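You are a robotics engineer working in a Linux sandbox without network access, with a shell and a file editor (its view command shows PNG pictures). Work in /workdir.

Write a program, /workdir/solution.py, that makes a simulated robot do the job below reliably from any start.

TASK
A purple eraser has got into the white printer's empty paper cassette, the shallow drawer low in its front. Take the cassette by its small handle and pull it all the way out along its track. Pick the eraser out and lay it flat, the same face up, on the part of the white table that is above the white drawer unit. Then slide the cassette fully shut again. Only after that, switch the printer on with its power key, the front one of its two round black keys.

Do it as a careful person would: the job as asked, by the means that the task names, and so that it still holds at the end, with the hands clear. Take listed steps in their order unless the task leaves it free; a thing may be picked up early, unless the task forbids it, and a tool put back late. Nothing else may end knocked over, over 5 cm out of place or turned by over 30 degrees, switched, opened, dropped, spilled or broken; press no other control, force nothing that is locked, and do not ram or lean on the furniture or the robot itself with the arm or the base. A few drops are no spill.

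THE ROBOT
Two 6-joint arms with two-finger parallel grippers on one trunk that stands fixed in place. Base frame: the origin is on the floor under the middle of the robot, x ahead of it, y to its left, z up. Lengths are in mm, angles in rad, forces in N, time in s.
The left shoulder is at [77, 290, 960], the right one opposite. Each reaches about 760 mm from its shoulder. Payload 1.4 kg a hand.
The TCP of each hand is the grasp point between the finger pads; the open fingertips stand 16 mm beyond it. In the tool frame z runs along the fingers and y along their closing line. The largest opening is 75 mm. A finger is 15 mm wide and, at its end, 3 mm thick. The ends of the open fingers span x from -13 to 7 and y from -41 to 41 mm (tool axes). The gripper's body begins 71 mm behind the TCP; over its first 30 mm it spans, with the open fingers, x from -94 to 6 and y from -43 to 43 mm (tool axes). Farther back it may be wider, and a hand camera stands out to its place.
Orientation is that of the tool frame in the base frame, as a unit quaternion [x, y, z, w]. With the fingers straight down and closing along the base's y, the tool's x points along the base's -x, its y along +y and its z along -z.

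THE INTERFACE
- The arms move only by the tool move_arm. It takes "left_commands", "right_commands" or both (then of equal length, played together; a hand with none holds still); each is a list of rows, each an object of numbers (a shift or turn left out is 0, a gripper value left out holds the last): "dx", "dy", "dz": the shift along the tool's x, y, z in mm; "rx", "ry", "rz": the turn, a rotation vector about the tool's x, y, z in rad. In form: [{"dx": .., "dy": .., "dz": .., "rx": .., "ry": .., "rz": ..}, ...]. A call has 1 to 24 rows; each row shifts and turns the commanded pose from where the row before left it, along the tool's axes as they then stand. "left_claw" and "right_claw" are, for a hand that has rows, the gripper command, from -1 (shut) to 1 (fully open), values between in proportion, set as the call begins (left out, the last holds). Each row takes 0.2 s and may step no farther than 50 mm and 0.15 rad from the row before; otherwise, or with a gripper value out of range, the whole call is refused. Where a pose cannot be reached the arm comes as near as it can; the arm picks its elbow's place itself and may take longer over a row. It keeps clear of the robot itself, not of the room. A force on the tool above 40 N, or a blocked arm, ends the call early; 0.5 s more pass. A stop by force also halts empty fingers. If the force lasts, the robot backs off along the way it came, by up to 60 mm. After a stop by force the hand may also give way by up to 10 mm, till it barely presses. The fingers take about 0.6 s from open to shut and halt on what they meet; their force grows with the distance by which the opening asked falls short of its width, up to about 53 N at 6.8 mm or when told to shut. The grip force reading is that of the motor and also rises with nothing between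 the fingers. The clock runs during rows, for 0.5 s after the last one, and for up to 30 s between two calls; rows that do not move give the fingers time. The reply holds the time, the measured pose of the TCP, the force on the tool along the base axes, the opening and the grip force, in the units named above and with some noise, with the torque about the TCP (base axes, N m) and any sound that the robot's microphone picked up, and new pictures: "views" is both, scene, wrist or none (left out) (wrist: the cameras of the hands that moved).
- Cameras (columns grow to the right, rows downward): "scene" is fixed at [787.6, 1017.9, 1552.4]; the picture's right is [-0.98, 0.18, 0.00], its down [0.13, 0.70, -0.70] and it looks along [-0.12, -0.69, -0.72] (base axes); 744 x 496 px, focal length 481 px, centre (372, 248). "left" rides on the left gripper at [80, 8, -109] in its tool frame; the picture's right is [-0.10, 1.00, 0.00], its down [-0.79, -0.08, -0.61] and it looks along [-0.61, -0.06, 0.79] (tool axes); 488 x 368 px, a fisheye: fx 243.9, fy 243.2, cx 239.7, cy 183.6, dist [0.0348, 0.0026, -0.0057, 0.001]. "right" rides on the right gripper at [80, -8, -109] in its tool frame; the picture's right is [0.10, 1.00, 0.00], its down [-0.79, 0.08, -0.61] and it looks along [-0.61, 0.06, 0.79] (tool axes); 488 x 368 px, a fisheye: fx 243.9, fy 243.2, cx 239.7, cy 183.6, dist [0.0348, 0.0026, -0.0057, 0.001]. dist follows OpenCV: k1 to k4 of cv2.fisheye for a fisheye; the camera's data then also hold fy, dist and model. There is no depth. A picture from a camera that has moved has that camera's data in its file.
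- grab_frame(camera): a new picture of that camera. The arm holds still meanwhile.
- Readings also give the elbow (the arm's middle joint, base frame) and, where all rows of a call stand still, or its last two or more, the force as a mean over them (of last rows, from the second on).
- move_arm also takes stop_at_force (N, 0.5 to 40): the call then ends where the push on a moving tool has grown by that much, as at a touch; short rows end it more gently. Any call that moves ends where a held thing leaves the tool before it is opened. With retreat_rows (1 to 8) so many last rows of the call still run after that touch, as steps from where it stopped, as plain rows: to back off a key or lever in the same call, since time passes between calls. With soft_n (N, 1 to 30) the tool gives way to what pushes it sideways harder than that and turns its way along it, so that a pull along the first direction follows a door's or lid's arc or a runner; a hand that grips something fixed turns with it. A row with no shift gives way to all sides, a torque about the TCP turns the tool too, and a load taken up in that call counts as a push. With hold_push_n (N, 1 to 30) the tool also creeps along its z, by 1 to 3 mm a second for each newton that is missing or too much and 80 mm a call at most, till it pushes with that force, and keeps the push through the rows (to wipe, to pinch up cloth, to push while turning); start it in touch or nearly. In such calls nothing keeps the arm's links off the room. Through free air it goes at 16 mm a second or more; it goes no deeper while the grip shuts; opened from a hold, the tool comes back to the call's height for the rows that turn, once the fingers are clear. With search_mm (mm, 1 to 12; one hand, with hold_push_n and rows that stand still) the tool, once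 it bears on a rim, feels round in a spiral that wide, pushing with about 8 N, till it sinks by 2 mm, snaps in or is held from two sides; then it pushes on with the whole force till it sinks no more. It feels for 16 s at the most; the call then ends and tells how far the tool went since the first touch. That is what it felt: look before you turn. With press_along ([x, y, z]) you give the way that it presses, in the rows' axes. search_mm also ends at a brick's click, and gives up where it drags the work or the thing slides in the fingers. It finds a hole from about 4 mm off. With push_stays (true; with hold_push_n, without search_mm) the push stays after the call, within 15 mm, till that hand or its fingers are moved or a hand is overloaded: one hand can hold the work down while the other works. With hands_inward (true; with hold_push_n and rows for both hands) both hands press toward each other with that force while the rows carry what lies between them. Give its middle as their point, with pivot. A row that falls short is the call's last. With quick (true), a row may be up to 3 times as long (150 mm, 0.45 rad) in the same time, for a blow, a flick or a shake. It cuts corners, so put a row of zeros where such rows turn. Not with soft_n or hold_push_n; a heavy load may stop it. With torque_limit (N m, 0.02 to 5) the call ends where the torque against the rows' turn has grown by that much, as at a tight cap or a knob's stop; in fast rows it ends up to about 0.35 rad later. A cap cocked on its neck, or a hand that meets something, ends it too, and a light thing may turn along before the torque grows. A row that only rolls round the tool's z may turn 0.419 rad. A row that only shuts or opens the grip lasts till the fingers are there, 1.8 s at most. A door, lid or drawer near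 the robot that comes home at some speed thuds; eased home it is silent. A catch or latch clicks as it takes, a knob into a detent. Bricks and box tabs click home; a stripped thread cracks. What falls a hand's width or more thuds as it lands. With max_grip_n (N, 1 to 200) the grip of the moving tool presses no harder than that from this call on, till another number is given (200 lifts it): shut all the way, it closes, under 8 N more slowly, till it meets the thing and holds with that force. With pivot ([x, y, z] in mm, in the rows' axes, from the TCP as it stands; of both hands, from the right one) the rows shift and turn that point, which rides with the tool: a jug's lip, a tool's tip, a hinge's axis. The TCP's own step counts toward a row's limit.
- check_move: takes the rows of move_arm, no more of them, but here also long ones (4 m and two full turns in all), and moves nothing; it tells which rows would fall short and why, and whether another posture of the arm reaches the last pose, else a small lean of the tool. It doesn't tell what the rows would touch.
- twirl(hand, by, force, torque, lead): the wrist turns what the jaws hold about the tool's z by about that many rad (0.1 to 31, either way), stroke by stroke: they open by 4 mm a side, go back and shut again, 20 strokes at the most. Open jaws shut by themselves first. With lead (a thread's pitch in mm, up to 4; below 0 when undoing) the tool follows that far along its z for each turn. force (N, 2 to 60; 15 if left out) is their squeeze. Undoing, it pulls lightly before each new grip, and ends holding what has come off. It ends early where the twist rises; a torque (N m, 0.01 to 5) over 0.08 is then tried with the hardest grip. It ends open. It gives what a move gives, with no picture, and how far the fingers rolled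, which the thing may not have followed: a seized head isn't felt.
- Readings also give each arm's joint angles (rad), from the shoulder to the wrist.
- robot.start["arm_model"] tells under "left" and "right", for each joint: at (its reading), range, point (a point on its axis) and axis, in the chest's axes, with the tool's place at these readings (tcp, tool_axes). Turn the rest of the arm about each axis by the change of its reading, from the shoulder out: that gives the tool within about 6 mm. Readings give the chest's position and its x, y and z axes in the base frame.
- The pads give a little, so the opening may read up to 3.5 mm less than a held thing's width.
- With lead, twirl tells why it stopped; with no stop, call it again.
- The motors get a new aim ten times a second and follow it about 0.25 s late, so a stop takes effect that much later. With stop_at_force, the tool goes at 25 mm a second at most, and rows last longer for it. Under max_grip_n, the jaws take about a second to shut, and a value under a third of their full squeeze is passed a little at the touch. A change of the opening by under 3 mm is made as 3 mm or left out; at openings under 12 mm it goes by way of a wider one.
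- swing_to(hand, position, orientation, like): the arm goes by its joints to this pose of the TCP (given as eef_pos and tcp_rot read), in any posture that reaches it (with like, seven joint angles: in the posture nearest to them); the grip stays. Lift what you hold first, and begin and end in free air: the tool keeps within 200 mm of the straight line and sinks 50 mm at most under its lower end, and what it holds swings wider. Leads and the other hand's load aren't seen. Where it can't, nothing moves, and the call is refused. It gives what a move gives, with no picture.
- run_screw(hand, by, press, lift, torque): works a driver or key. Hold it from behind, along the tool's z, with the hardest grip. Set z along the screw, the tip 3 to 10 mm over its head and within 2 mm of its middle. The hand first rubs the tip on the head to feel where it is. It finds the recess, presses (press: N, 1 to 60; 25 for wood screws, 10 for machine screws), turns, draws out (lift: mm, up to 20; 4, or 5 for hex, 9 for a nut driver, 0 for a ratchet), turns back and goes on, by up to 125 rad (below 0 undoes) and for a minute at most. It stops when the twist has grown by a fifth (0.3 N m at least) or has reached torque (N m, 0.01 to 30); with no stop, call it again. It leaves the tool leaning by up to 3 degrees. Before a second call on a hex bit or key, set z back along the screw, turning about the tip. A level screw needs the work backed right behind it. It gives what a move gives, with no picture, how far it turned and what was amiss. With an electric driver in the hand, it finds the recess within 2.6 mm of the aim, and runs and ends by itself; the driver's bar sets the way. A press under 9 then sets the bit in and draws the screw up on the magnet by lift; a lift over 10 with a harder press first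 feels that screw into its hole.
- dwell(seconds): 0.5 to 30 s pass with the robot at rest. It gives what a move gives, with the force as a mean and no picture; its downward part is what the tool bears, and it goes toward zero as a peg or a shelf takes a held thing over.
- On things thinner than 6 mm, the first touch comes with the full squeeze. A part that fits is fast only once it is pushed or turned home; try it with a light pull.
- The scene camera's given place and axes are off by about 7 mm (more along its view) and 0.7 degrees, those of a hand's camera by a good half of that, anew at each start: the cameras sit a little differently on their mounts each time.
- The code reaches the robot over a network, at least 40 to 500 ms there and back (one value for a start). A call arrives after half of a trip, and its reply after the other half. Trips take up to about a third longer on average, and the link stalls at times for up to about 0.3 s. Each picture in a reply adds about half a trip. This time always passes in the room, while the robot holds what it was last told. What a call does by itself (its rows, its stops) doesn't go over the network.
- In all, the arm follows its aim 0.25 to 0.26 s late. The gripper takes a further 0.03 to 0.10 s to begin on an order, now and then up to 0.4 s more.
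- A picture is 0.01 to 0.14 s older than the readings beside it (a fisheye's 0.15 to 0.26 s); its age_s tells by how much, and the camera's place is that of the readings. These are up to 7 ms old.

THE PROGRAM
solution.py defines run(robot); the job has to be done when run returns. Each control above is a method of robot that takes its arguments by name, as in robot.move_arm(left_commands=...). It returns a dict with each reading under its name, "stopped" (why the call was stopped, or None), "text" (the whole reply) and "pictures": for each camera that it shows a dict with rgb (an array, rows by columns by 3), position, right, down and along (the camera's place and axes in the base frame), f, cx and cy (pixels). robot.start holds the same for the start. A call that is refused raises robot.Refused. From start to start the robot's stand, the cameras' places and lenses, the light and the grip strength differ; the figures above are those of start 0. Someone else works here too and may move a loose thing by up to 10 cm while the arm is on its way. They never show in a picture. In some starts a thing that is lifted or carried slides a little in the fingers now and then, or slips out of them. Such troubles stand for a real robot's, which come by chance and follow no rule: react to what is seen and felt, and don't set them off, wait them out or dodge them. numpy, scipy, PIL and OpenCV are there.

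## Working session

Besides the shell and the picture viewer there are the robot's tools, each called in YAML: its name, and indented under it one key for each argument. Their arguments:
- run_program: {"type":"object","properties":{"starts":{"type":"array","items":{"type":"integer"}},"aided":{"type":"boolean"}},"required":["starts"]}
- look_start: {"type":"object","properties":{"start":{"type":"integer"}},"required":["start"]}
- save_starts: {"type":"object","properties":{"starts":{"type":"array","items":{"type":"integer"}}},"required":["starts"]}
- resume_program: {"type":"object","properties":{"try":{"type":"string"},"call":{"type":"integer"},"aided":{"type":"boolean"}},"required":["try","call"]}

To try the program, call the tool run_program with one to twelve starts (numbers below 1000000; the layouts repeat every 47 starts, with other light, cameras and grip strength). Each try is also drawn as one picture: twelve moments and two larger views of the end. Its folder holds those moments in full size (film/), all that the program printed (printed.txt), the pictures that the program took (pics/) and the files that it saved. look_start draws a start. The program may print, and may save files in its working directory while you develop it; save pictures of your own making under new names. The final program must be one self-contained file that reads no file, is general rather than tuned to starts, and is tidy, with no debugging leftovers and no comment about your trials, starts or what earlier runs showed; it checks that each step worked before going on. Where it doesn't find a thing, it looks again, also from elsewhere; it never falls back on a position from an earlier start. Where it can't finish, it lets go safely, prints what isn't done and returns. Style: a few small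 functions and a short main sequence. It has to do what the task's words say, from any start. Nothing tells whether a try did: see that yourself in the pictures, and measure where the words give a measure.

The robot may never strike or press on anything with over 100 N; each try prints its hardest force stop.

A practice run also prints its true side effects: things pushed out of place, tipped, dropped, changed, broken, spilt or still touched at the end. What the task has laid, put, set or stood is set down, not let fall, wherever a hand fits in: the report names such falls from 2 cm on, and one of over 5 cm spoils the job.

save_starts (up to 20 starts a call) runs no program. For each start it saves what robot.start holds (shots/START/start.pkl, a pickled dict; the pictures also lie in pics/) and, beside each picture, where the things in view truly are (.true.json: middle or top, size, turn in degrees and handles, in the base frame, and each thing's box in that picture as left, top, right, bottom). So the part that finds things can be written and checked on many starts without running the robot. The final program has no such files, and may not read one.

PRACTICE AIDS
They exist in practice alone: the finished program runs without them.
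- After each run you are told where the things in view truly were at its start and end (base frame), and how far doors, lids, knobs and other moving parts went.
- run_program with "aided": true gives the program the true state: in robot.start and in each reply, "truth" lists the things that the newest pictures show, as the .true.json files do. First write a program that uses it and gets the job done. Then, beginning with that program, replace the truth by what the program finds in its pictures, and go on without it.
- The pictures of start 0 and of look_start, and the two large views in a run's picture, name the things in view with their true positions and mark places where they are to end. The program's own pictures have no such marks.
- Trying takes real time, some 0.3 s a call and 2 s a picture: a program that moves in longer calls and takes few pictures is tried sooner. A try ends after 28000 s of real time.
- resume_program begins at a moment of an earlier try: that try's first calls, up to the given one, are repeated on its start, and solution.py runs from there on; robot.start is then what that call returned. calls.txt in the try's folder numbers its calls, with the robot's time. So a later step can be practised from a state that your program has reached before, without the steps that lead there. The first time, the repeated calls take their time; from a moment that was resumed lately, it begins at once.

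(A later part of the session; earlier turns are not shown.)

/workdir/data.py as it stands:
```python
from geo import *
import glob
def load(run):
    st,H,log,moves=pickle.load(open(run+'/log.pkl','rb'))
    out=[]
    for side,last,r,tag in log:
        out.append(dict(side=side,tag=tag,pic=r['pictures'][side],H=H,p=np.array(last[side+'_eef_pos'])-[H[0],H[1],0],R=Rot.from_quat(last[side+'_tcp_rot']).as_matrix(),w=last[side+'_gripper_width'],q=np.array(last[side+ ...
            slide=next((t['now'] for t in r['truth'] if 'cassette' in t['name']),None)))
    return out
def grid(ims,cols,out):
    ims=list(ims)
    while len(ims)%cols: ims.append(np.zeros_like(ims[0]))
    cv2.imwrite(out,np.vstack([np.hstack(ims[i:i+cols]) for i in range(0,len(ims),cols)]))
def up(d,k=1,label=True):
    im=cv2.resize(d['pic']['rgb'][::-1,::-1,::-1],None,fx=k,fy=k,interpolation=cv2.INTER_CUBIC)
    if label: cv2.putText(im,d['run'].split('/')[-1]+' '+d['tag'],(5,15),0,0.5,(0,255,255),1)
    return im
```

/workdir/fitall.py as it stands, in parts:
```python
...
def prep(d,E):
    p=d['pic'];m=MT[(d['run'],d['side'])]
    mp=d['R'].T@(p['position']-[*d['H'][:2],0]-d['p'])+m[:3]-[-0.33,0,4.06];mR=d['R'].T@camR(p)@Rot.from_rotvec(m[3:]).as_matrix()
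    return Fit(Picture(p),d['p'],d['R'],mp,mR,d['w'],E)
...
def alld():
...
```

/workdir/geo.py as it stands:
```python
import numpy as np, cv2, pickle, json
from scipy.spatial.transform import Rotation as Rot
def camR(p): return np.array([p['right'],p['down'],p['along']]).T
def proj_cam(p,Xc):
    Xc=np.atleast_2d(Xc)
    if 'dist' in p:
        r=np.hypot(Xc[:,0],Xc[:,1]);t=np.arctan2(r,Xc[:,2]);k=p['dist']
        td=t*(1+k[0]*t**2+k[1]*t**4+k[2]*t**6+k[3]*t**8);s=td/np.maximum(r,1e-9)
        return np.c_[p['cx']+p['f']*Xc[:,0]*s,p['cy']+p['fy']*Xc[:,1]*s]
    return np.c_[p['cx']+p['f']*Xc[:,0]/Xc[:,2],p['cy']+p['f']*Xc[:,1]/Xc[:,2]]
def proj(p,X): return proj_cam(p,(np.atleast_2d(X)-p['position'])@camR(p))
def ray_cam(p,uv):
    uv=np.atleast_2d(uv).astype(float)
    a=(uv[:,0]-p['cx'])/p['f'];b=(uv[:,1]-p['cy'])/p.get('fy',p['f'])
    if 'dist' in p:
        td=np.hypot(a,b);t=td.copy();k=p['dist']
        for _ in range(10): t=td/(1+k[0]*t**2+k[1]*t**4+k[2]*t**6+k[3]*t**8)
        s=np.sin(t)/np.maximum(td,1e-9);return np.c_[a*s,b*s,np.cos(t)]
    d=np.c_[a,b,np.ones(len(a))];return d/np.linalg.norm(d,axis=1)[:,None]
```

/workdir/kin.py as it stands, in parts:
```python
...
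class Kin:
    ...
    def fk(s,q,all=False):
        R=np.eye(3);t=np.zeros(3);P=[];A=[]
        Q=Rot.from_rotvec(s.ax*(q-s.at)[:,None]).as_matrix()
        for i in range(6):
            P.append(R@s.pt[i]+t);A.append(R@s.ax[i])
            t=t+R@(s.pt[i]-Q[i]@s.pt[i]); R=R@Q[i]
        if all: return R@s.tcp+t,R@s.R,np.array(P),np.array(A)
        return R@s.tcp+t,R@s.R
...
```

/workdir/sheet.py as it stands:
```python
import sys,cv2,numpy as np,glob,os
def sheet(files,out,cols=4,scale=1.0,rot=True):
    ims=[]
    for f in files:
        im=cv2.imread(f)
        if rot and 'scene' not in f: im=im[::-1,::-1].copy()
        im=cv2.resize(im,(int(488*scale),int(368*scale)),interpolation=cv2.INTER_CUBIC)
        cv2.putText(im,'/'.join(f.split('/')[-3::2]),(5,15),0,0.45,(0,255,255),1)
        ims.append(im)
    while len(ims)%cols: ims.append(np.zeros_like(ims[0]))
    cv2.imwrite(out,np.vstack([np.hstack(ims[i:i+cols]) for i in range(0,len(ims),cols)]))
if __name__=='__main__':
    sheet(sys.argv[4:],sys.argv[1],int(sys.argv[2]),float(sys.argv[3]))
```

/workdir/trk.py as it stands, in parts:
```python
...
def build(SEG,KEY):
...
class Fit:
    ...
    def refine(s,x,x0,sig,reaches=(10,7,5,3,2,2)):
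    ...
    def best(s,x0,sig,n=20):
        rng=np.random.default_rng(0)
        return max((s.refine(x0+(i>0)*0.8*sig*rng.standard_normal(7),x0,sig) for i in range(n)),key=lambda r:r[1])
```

```bash
cd /workdir; cat > chk.py <<'EOF'
from fitall import *
SIG=np.array([9,9,9,.05,.05,.05,.3])
S,K,xs=pickle.load(open('model.pkl','rb'));S=[s for s in S if s[0] not in('slotEnd','postR2')]
DD=alld();E=build(S,K);res=[]
for d,x in zip(DD,xs):
    F=prep(d,E);x0=np.r_[np.zeros(6),d['slide']];r=max(F.best(x0,SIG,30),F.refine(x,x0,SIG,(2,2)),key=lambda r:r[1]);res.append(r);x=r[0]
    R=Rot.from_rotvec(x[3:6]).as_matrix()@d['R'];h=R.T@([-x[6],0,776]-d['p']-x[:3])
    if d['run'][-1] in '0245' or d['tag'] in('held','pulled') or r[2]<0.55: print(d['run'][-1],d['tag'],x[:3],np.degrees(x[3:6]),round(r[1]),round(r[2],2),*([h,d['w']] if d['tag'] in('held','pulled','near8') else []))
pickle.dump(res,open('poses.pkl','wb'))
EOF
python3 chk.py
```

```text
0 survey0 [-1.2 -1.9 -1.9] [ 0.   1.4 -0.4] 139 0.77
0 survey1 [ 0.9 -3.3 -1.6] [-0.1  2.   0.1] 169 0.82
0 near80 [ 0.5 -2.5 -5. ] [-0.1  1.6  0.5] 146 0.78
0 near35 [ 0.9 -2.7 -5.3] [-0.1  1.6  0.5] 130 0.78
0 near8 [ 0.9 -2.7 -5.1] [-0.1  1.5  0.5] 88 0.7 [2.1 0.9 5.7] 24.1
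0 held [ 0.8 -3.1 -5.2] [-0.1  1.5  0.4] 86 0.78 [ 2.2 -2.3  5.2] 5.5
0 pulled [ 1.9 -5.1 -4.6] [-0.2  1.5  0.1] 150 0.82 [ 1.6 -1.7  6.4] 5.5
0 back [ 1.2 -4.6 -4.6] [-0.2  1.6  0.2] 148 0.75
0 over [ 1.5 -2.1 -4.9] [-0.1  1.7  0.4] 146 0.74
0 r_er70 [ 0.6 -4.8 -4.8] [-0.   1.6 -0.1] 90 0.76
0 r_er35 [-0.8 -3.2 -4.9] [0.  1.4 0.2] 79 0.7
0 l_er130 [-4.6 -2.4 12. ] [-2.2 -3.3  0.4] 124 0.63
0 l_er70 [-6.2 -0.8 12.2] [-2.  -3.2  0.3] 138 0.69
0 l_er35 [-6.8 -0.7 12.2] [-2.  -3.1  0.1] 127 0.63
0 l_goal150 [-1.3  3.8 12.2] [-0.3 -3.7 -0.1] 72 0.73
0 l_key70 [-8.6 -1.6 14.7] [-1.8 -3.5  0.4] 112 0.75
0 l_key30 [-6.1 -1.3 11.4] [-1.7 -3.4  0.1] 100 0.73
1 near8 [ 2.1 -4.1 -3.9] [ 1.9  1.  -0.8] 41 0.53 [3.4 0.7 6.5] 24.1
1 held [ 2.2 -3.6 -4.5] [ 1.8  1.  -0.6] 40 0.6 [ 2.1 -1.2  5.1] 5.5
1 pulled [ 3.7 -5.2 -4.2] [ 1.6  1.2 -1.1] 132 0.82 [ 1.5 -1.1  6.4] 5.4
2 survey0 [ 2.  -7.7 -3.8] [-4.1  2.7  4.1] 139 0.73
2 survey1 [  0.6  -4.  -13.3] [-5.   2.7  3.6] 162 0.77
2 near80 [  0.1  -0.3 -14.3] [-5.2  2.6  3.4] 146 0.79
2 near35 [  0.4  -0.7 -13.2] [-5.1  2.6  3.3] 122 0.78
2 near8 [  0.4  -0.9 -14.1] [-5.1  2.7  3.4] 114 0.79 [-0.7 10.9 17.6] 24.3
2 held [  0.5  -0.5 -14.5] [-5.2  2.7  3.3] 115 0.82 [-1.4  7.6 17.7] 0.0
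2 pulled [  1.9  -3.6 -14.9] [-5.5  2.4  3. ] 131 0.77 [ -3.9 116.8 103.2] 0.0
2 back [  2.9  -4.1 -15.2] [-5.6  2.1  3.2] 153 0.79
2 over [  0.4  -0.5 -14.4] [-5.3  2.5  3.4] 154 0.8
2 r_er70 [ 2.3 -7.6 -7.1] [-4.4  2.3  3.4] 76 0.75
2 r_er35 [ 1.8 -6.2 -7.2] [-4.4  2.4  3.9] 56 0.71
2 r_key70 [  6.4  -7.3 -12.5] [-5.5  0.6  2.3] 68 0.73
2 r_key30 [  7.6  -6.  -13.4] [-5.6  0.5  2.3] 39 0.69
2 l_er130 [ 1.9 12.1 -9.4] [0.  4.4 2. ] 124 0.7
2 l_er70 [  1.2   8.9 -12.5] [0.4 5.  1.1] 139 0.74
2 l_er35 [  3.4  11.4 -12.4] [0.4 5.1 1.3] 113 0.66
2 l_goal150 [ 1.2  1.2 -6.3] [-3.1  3.5  2.2] 89 0.79
2 l_key70 [  1.4   8.  -11.6] [-1.1  4.   1.5] 118 0.75
2 l_key30 [  1.9   4.9 -12.8] [-1.2  4.   0.9] 83 0.66
3 held [-2.   0.6 -3.4] [-1.4  0.4  1.5] 93 0.77 [-1.9 -0.7  7.6] 5.5
3 pulled [-1.  -1.4 -2.9] [-1.3  0.3  1. ] 153 0.79 [-2.3 -0.6  8.3] 5.5
4 survey0 [-4.8 13.3 12.2] [ 4.7 -3.8 -0.9] 118 0.68
4 survey1 [-6.3  6.6 22.1] [ 4.7 -4.4  0.1] 141 0.7
4 near80 [-9.1  4.3 23.6] [ 3.6 -5.3  0.4] 115 0.72
4 near35 [-9.2  3.4 23.5] [ 3.4 -5.4  0.5] 103 0.73
4 near8 [-9.   3.1 23.9] [ 3.3 -5.5  0.4] 90 0.74 [ -3.  -13.6  30.2] 24.0
4 held [-9.2  2.7 23.6] [ 3.4 -5.5  0.4] 81 0.74 [ -2.9 -14.2  30.2] 0.0
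4 pulled [-6.2 -9.4 22.4] [ 4.1 -5.3  0.4] 31 0.39 [  7.1  81.2 126.8] 0.0
4 back [-5.2 -6.6 22.6] [ 4.3 -5.5  0.4] 33 0.39
4 over [-8.9  5.2 24.4] [ 3.9 -5.1  0.5] 108 0.69
4 r_er70 [-5.2  6.7 13.3] [ 3.9 -5.  -0.4] 74 0.71
4 r_er35 [-5.5  8.2 12.9] [ 3.8 -4.9 -0.3] 56 0.67
4 r_key70 [ 3.7 -2.9 12.5] [ 3.8 -6.4  1.6] 9 0.4
4 r_key30 [-9.4  6.8 19.2] [ 3.3 -4.5  0.8] 37 0.74
4 l_er130 [ 4.8  8.5 -7.7] [ 3.3  0.7 -1.1] 124 0.68
4 l_er70 [  5.2   5.3 -10.9] [ 3.3  0.4 -0.9] 148 0.77
4 l_er35 [  6.8   7.7 -11.1] [ 3.4  0.5 -0.8] 129 0.72
4 l_goal150 [ 0.2  0.2 -6. ] [ 1.7  2.9 -1.8] 90 0.8
4 l_key70 [  2.8   5.8 -10.4] [ 3.4  1.3 -0.7] 119 0.74
4 l_key30 [  3.2   3.8 -11.5] [ 3.5  1.3 -0.8] 88 0.65
5 survey0 [-1.5 -7.6 -4. ] [0.9 3.5 0.1] 120 0.77
5 survey1 [ 1.2 -7.9 -7.4] [0.5 3.6 0.9] 163 0.81
5 near80 [  1.5  -6.3 -10.4] [0.5 3.2 1.3] 124 0.79
5 near35 [  1.9  -6.3 -10.6] [0.5 3.2 1.3] 103 0.76
5 near8 [  1.9  -7.1 -11.4] [0.7 3.1 1.4] 53 0.6 [4.1 1.6 5.2] 23.8
5 held [  2.4  -7.6 -11.4] [0.7 3.1 1.4] 40 0.62 [ 3.7 -1.5  5. ] 5.4
5 pulled [  3.3  -8.6 -10.7] [0.2 3.3 1. ] 134 0.83 [ 3.  -1.7  6.2] 5.4
5 back [  3.1  -8.2 -11.4] [0.2 3.2 1. ] 150 0.77
5 over [  2.3  -5.4 -10.3] [0.4 3.3 1.3] 112 0.7
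5 r_er70 [ 0.7 -9.4 -8.1] [0.9 3.5 0.7] 81 0.73
5 r_er35 [-0.4 -7.6 -8.4] [1.  3.4 0.9] 70 0.68
5 l_er130 [-0.5  9.3 -8.9] [0.4 4.4 1.7] 118 0.62
5 l_er70 [  0.7   8.5 -12.3] [0.6 4.8 1.4] 137 0.68
5 l_er35 [ -1.1   9.3 -13.2] [0.8 5.  1.3] 106 0.58
5 l_goal150 [ 0.7 -2.1 -4.4] [-2.   3.7  1.8] 77 0.75
5 l_key70 [ -1.2   4.2 -11.7] [-0.7  4.   1.5] 103 0.79
5 l_key30 [  1.1   4.8 -13.9] [-0.8  4.1  1.1] 82 0.78
6 held [ 1.7 -1.1 -4.5] [ 0.8  1.1 -1.9] 43 0.6 [ 0.  -0.7  5.3] 5.4
6 pulled [ 3.1 -3.2 -3.7] [ 0.6  1.1 -2.4] 134 0.82 [-0.7 -0.7  6.4] 5.4
7 held [  3.2  -4.  -14.5] [-2.5  3.8  0.3] 107 0.74 [ 1.9  6.7 18.2] 0.0
7 pulled [  5.1  -7.9 -14.2] [-2.9  3.3 -0. ] 109 0.7 [  6.8 117.1 102.7] 0.0
7 l_er35 [  6.1  -2.8 -13.6] [ 2.6  2.3 -1.4] 40 0.41
7 l_key30 [  4.7  -0.1 -14.7] [ 2.1  2.2 -1.7] 38 0.44
```

```bash
cd /workdir; cat > fr.py <<'EOF'
from kin import *
np.set_printoptions(precision=1,suppress=True,linewidth=170)
import sys
for s in (0,3):
    st,H,log,moves=pickle.load(open(f'runs/007_start{s}/log.pkl','rb'))
    K={sd:Kin(st,sd) for sd in('left','right')};prev={sd:np.array(st[sd+'_joint angles'])[[0,1,3,4,5,6]] for sd in K}
    for side,p,R,r in moves:
        k=K[side];q=np.array(r[side+'_joint angles'])[[0,1,3,4,5,6]]
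        pr=np.array(r[side+'_eef_pos']);Rr=Rot.from_quat(r[side+'_tcp_rot']).as_matrix()
        a,A,P,AX=k.fk(q,True);J=np.vstack([np.cross(AX,a-P).T,AX.T])
        e=np.linalg.solve(J,np.r_[p-pr,Rot.from_matrix(R@Rr.T).as_rotvec()])
        print(side[0],'dq',((q-prev[side])*1000).round().astype(int),'lag',(e*1000).round().astype(int),'mm',p-pr,'fk',a-pr,'F',r[side+'_contact_force'],r['stopped'] or '')
        prev[side]=q
    print()
print(st['arm_model']['right'])
print(moves[5][3]['text'])
EOF
python3 fr.py
```

```text
l dq [-526  -94  108  -19    1 -524] lag [ -5  -1 -11   6 -12  -8] mm [ 1.3 -0.2  2.7] fk [ 0.1 -0.1  0. ] F [0.4, 0.1, 0.2] 
r dq [  14  194 -143 -428  211  -17] lag [ 3  9 -9 -3 11 -3] mm [ 2.7  0.8 -0.8] fk [-0.2 -0.2 -0.3] F [-5.3, -4.2, -2.1] 
r dq [ -48 -280  648 -621   84 1370] lag [  4 -12   5  -3  11   5] mm [-0.4 -0.4  3.5] fk [-0.   0.2  0.5] F [4.2, 1.1, -0.3] 
r dq [ -83  660 -489 -285  -17   -5] lag [ -5  12 -12   1  -4   0] mm [ 2.6 -1.2 -2.6] fk [-0.4  0.1 -0.4] F [-4.2, -0.9, 1.8] 
r dq [ -25  166 -174   -3  -16  -11] lag [ -4  13 -12   6  -3  -6] mm [ 1.1 -1.3 -4.4] fk [-0.2  0.  -0.1] F [-4.3, -1.0, 1.7] 
r dq [ -17  112 -126    9  -14  -14] lag [ -3  20 -17   8  -1  -5] mm [ 0.9 -1.8 -7.3] fk [-0.3 -0.4 -1. ] F [-7.8, -1.9, 3.2] 
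r dq [ 2  0 -5 -4  3  0] lag [-3 17 -7  7 -3 -4] mm [-1.6 -2.2 -9.3] fk [-1.   0.7 -0.4] F [-5.3, -1.2, 2.2] 
r dq [ 111 -320  705 -396   77   80] lag [  3 -12  24  39   1   6] mm [-12.3  -4.7  -9. ] fk [ 0.6 -0.4  0.6] F [7.4, 1.8, -0.4] 
r dq [-3  2 -9 17 -2 -1] lag [-2  4 -2 39 -4  1] mm [-5.5 -3.3 -8.4] fk [ 0. -0. -0.] F [-3.8, -2.1, 1.8] 
r dq [ 0  0  0 19 -3  0] lag [-2  5 -2 19 -1  1] mm [-2.6 -2.1 -5. ] fk [-0.1  0.3 -0.1] F [-0.4, -0.6, 0.1] 
r dq [  38 -168  136   62   17   33] lag [  2 -15   6  13   9   1] mm [-1.8 -1.7  2.8] fk [-0.2 -0.1 -0.2] F [5.4, 2.5, -4.3] 
r dq [ -78   16 -392  340  -43  -60] lag [ -5  16 -17  19  -2  -4] mm [ 1.4 -1.8 -5.2] fk [ 0.6 -0.1  0.6] F [-7.4, -3.3, 0.7] 
r dq [   10   360  -734   555   -58 -1514] lag [  3  14 -12  11   8  -2] mm [-1.   0.  -4.7] fk [-0.2  0.2 -0.4] F [-4.8, -2.1, 0.4] 
r dq [ -3  87 -22 -52   0  -6] lag [ -1  13 -12  -2   6  -3] mm [ 2.4 -0.8 -2.7] fk [-0.2  0.2  0.2] F [-8.9, -4.6, 1.5] 
r dq [  21 -180   99   80    9   13] lag [ 2 -6 -2 15  8  4] mm [-1.9 -1.2  2.9] fk [-0.3  0.2 -0.6] F [0.9, -0.1, -0.7] 
r dq [-440 -913  892  237 -236 -364] lag [ -1 -17  14   3  -5  -2] mm [-4.5  0.4  0.3] fk [-0.2  0.6  0. ] F [0.3, 1.4, -0.7] 
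l dq [ 492  507 -300 -972 -202 -206] lag [  2  16 -11 -13 -11  -7] mm [ 2.9 -4.5 -2.3] fk [ 0.3 -0.   0.7] F [-4.9, 2.3, -0.7] 
l dq [   7  285 -131 -336 -173  -58] lag [  2  14  -9 -12 -10  -3] mm [ 0.7 -3.8 -2.6] fk [0.6 0.6 0. ] F [-6.0, 3.8, 1.2] 
l dq [ 18 119 -82 -38   2   2] lag [  3  17 -16 -12   2   7] mm [ 2.  -3.6 -2.9] fk [ 0.2 -0.1 -0.4] F [-5.6, 3.0, 1.1] 
l dq [  -9 -295  213   80  132   91] lag [ -3 -15   8   6   6   5] mm [-0.4  3.5  4.1] fk [ 0.2 -0.1  0.1] F [9.9, -5.2, -0.3] 
l dq [-607  -13 -326  669  173   85] lag [  0   8   5 -10   3   1] mm [ 0.9  0.4 -5. ] fk [ 0.1 -0.4  0.4] F [-8.8, -0.2, -1.6] 
l dq [ -18   74  434 -859  -33   11] lag [-3 12  5 -9 -4  3] mm [-1.4  0.9 -7.5] fk [-0.1  0.  -0.4] F [0.2, -0.2, 2.2] 
l dq [  70 -220  -56  466   52   37] lag [  7 -13 -11  11  13   6] mm [ 1.2 -1.7  9.5] fk [ 0.3 -0.4  0.5] F [2.4, 1.4, -1.6] 
l dq [ 424  260 -232 -208   -7    1] lag [ -1  21 -26   1  -1  -3] mm [ 4.4 -1.2 -2.5] fk [-0.   0.2 -0.2] F [-6.0, 3.5, 0.4] 
l dq [   4  272 -324  -38    4    4] lag [ -1  25 -26  -3  -2   1] mm [ 3.1 -0.9 -5.5] fk [-0.4 -0.4 -0.2] F [-7.7, 2.9, 1.1] 

l dq [-572 -185  230  -42    1 -569] lag [ -9  -2  -8   8 -10 -13] mm [0.1 1.2 2.5] fk [-0.2 -0.1 -0.3] F [1.1, 0.0, -0.8] 
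r dq [  54  256 -216 -419  211   16] lag [ 4  8 -8 -2  8 -2] mm [ 2.   1.3 -0.7] fk [-0.1  0.3 -0.2] F [-4.6, -2.9, -1.5] 
r dq [ -48 -279  652 -624   87 1372] lag [  5 -13   3   2   8   7] mm [-0.9  0.2  3.9] fk [-0.2  0.  -0.3] F [3.6, 1.2, 0.6] 
r dq [-190  609 -399 -341  -94  -77] lag [ -2   9  -1 -10  -3  -6] mm [ 1.  -0.5 -2.9] fk [-0.1 -0.4 -0. ] F [-4.1, -0.6, 2.5] 
r dq [ -15  166 -161   -5  -10  -10] lag [ -4  12 -10  -4  -4  -7] mm [ 2.3 -1.1 -2.5] fk [-0.6  0.1 -0.6] F [-5.8, -0.4, 1.5] 
r dq [ -13  117 -140   12   -9   -9] lag [-6 12 -7 -1 -5 -8] mm [ 0.5 -2.6 -5. ] fk [ 0.2 -0.6 -0.3] F [-8.2, -1.8, 2.1] 
r dq [-1  0  0 -3 -7  5] lag [ -3  12  -6   2   2 -15] mm [-0.5 -2.4 -6. ] fk [-0.3  0.3 -0.5] F [-5.9, -0.5, 0.8] 
r dq [  83 -311  702 -410   47   63] lag [  5 -19  27  34  18 -11] mm [-11.7  -4.6  -5.8] fk [-0.4  0.  -0.4] F [12.0, 2.4, -1.8] 
r dq [-1  2 -7 12  0 -2] lag [  0  -5  -3  45  15 -14] mm [-4.4 -4.2 -5.1] fk [-0.7  0.  -0.8] F [-3.7, -1.9, 0.0] 
r dq [-2 -2 -3 36  3  0] lag [  1  -3  -1   8  12 -12] mm [-0.1 -1.4  0.2] fk [-0.1 -0.1 -0. ] F [-0.8, -1.0, -1.0] 
r dq [  30 -185  139   55   23    9] lag [  5 -15   9   5   8   3] mm [-2.2  0.   3.2] fk [-0.3  0.5  0.3] F [5.0, 1.0, -3.0] 
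r dq [ -60   13 -392  359  -31  -44] lag [ 0 15 -9  3 -2 -1] mm [ 0.9  0.6 -4.8] fk [-0.5 -0.1 -0.4] F [-3.1, -0.1, 0.4] 
r dq [   33   322  -648   501   -32 -1504] lag [  4  13 -14  13   9  -4] mm [-0.6  0.3 -3.5] fk [-0.3 -0.2 -0.3] F [-5.2, -3.3, 0.3] 
r dq [ -3  88 -21 -58   0  -5] lag [  0  12 -12   0   6  -3] mm [ 2.  -0.2 -2.4] fk [0.1 0.  0.6] F [-5.6, -0.8, 1.1] 
r dq [  12 -185   91   88    6    3] lag [ 8 -4 -6 20 11  8] mm [-3.2  2.2  2.1] fk [-0.1 -0.2 -0. ] F [7.5, 1.3, 0.6] 
r dq [  32  132 -110 -386 -229 -305] lag [  9  16 -17  -1  -3  -6] mm [ 0.8  6.4 -2.4] fk [-0.6  0.3 -0.2] F [-7.8, -3.2, 0.0] 
r dq [   5  281 -344  -33   -2    0] lag [ 5 14 -5 -4 -2 -2] mm [-1.3  3.6 -6.9] fk [-0.2  0.2 -0.1] F [-7.7, -3.2, 0.9] 
r dq [ -388 -1228  1183   747    40    14] lag [  9 -14   0  17   3  10] mm [-3.8  2.5  3.3] fk [-0.3  0.   0.3] F [6.1, 1.1, 1.8] 
l dq [ 576  617 -492 -909 -143 -150] lag [ 2 17 -7 -6 -8 -5] mm [ 0.3 -3.  -6. ] fk [-0.3 -0.8  0.5] F [0.3, -0.7, 1.3] 
l dq [   0  295 -176 -302 -174  -70] lag [  1  13  -1 -11  -4  -2] mm [-0.1 -1.3 -5.9] fk [-0.  -0.1  0.5] F [1.4, -1.6, 0.8] 
l dq [  12  137 -122   -4    3    2] lag [  4  14  -8 -19   5   4] mm [ 1.2 -3.6 -3. ] fk [-0.2 -0.3 -0. ] F [-9.1, 7.1, 1.3] 
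l dq [  -5 -332  310   25  138   86] lag [ 2 -7 -6 10  9  8] mm [ 0.1 -0.2  5. ] fk [-0.2 -0.9  0.7] F [-1.7, 0.4, -1.1] 
l dq [-585 -133 -101  557  166  122] lag [ -1  14 -17  18   5   4] mm [-0.6  1.  -3.6] fk [-0.1 -0.   0. ] F [-2.9, -0.3, -0.7] 
l dq [ -19   79  414 -829   -9   -5] lag [ -2  15   2 -14  -1  -4] mm [ 0.   1.4 -7.3] fk [ 0.1  0.2 -0.2] F [1.1, -1.5, 0.9] 
l dq [  77 -215  -68  471   45   45] lag [  4  -1 -30  20  11   6] mm [ 3.5 -0.9  8.9] fk [0.1 0.2 0.5] F [6.5, -0.2, -1.2] 
l dq [ 403  386 -472 -107   -8  -18] lag [-2  7 10 -9 -4 -6] mm [-0.2  1.5 -7. ] fk [0.2 0.  0.1] F [-1.1, -0.1, 1.1] 

{'at': [0.46181, 0.13771, 0.0, 1.69367, 1.30743, 1.56329, 0.46373], 'range': [[-2.58309, 3.01942], [-1.53589, 2.05949], [0.0, 0.0], [0.03491, 3.05433], [-1.53589, 1.53589], [0.03491, 3.10669], [-2.05949, 2.05949]], 'point': [[60.0, -300.0, -40.9], [77.9, -291.1, 0.0], [77.9, -291.1, 0.0], [110.4, -274.9, 261.5], [336.1, -162.5, 256.3], [371.7, -144.9, 182.4], [336.3, -162.2, 147.0]], 'axis': [[0.0, 0.0, 1.0], [-0.4456, 0.8952, 0.0], [0.0, 0.0, 0.0], [-0.4456, 0.8952, 0.0], [-0.4456, 0.8952, 0.0], [-0.8952, -0.4456, -0.0027], [-0.0009, 0.0078, -1.0]], 'slides': [False, False, False, False, False, False, False], 'tcp': [292.2, -161.1, 16.1], 'tool_axes': [[-1.0, 0.0019, 0.0009], [0.0019, 1.0, 0.0078], [-0.0009, 0.0078, -1.0]]}
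t: 13.0
left_eef_pos: [329.6, 299.6, 977.4]
left_tcp_rot: [-0.002, 1.0, 0.005, -0.001]
left_contact_force: [1.8, 0.3, 0.5]
left_ft_torque: [0.04, 0.02, 0.03]
left_gripper_width: 75.0
left_grip_force: 0.1
left_joint angles: [0.007, 0.159, 0.0, 1.663, 1.321, 1.581, 0.009]
left_elbow: [122.1, 299.9, 1221.1]
right_eef_pos: [662.1, -131.5, 784.2]
right_tcp_rot: [0.654, 0.651, 0.273, 0.272]
right_contact_force: [-8.2, -1.8, 2.1]
right_ft_torque: [0.02, -0.06, -0.09]
right_gripper_width: 24.1
right_grip_force: 0.1
right_joint angles: [0.251, 1.007, 0.0, 1.429, -0.07, 1.749, 1.756]
right_elbow: [295.0, -239.1, 1100.8]
right joints allow a turn about the tool's z of: [0.175, -3.84]
chest position: [-0.0, -0.1, 960.1]
chest axes: [[1.0, 0.0, 0.0], [0.0, 1.0, 0.0], [0.0, 0.0, 1.0]]
```

```bash
cd /workdir; python3 - <<'EOF'
from data import *
ims=[]
for s,t in((0,'l_goal150'),(2,'l_goal150'),(0,'l_goal60'),(3,'l_er130')):
    ims+=[up(d,2) for d in load(f'runs/007_start{s}') if d['tag']==t]
grid(ims,2,'pics/a.png')
EOF
```

```text
(no output)
```

View /workdir/pics/a.png

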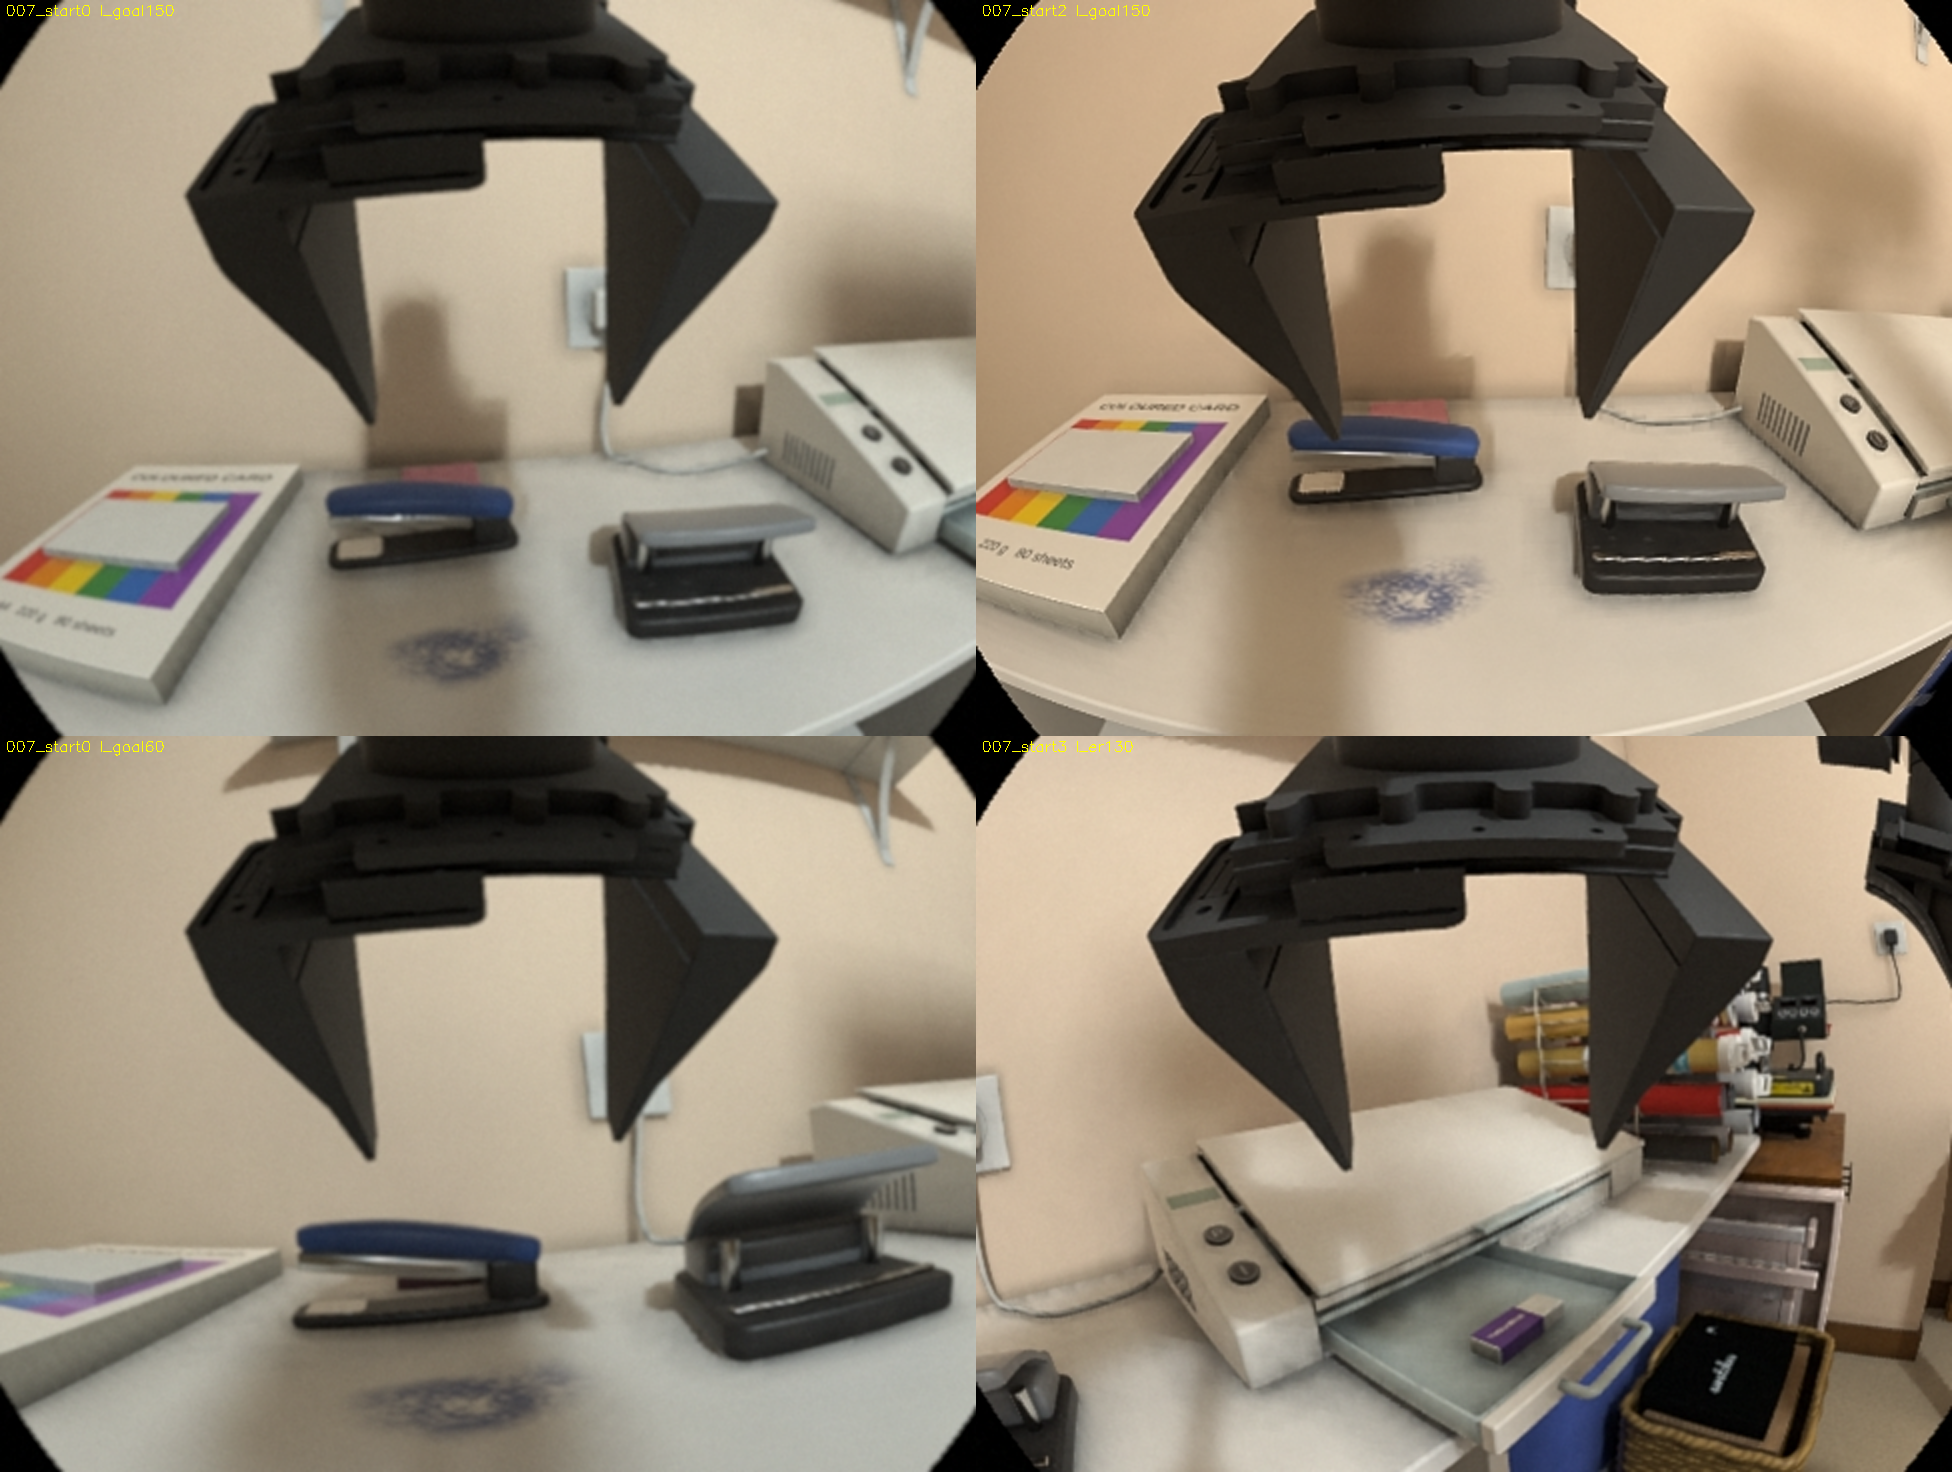

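```bash
cd /workdir; python3 sheet.py pics/a.png 2 2 shots/0/pics/000_left.png shots/2/pics/000_left.png shots/0/pics/000_right.png shots/3/pics/000_scene.png
```

```text
(no output)
```

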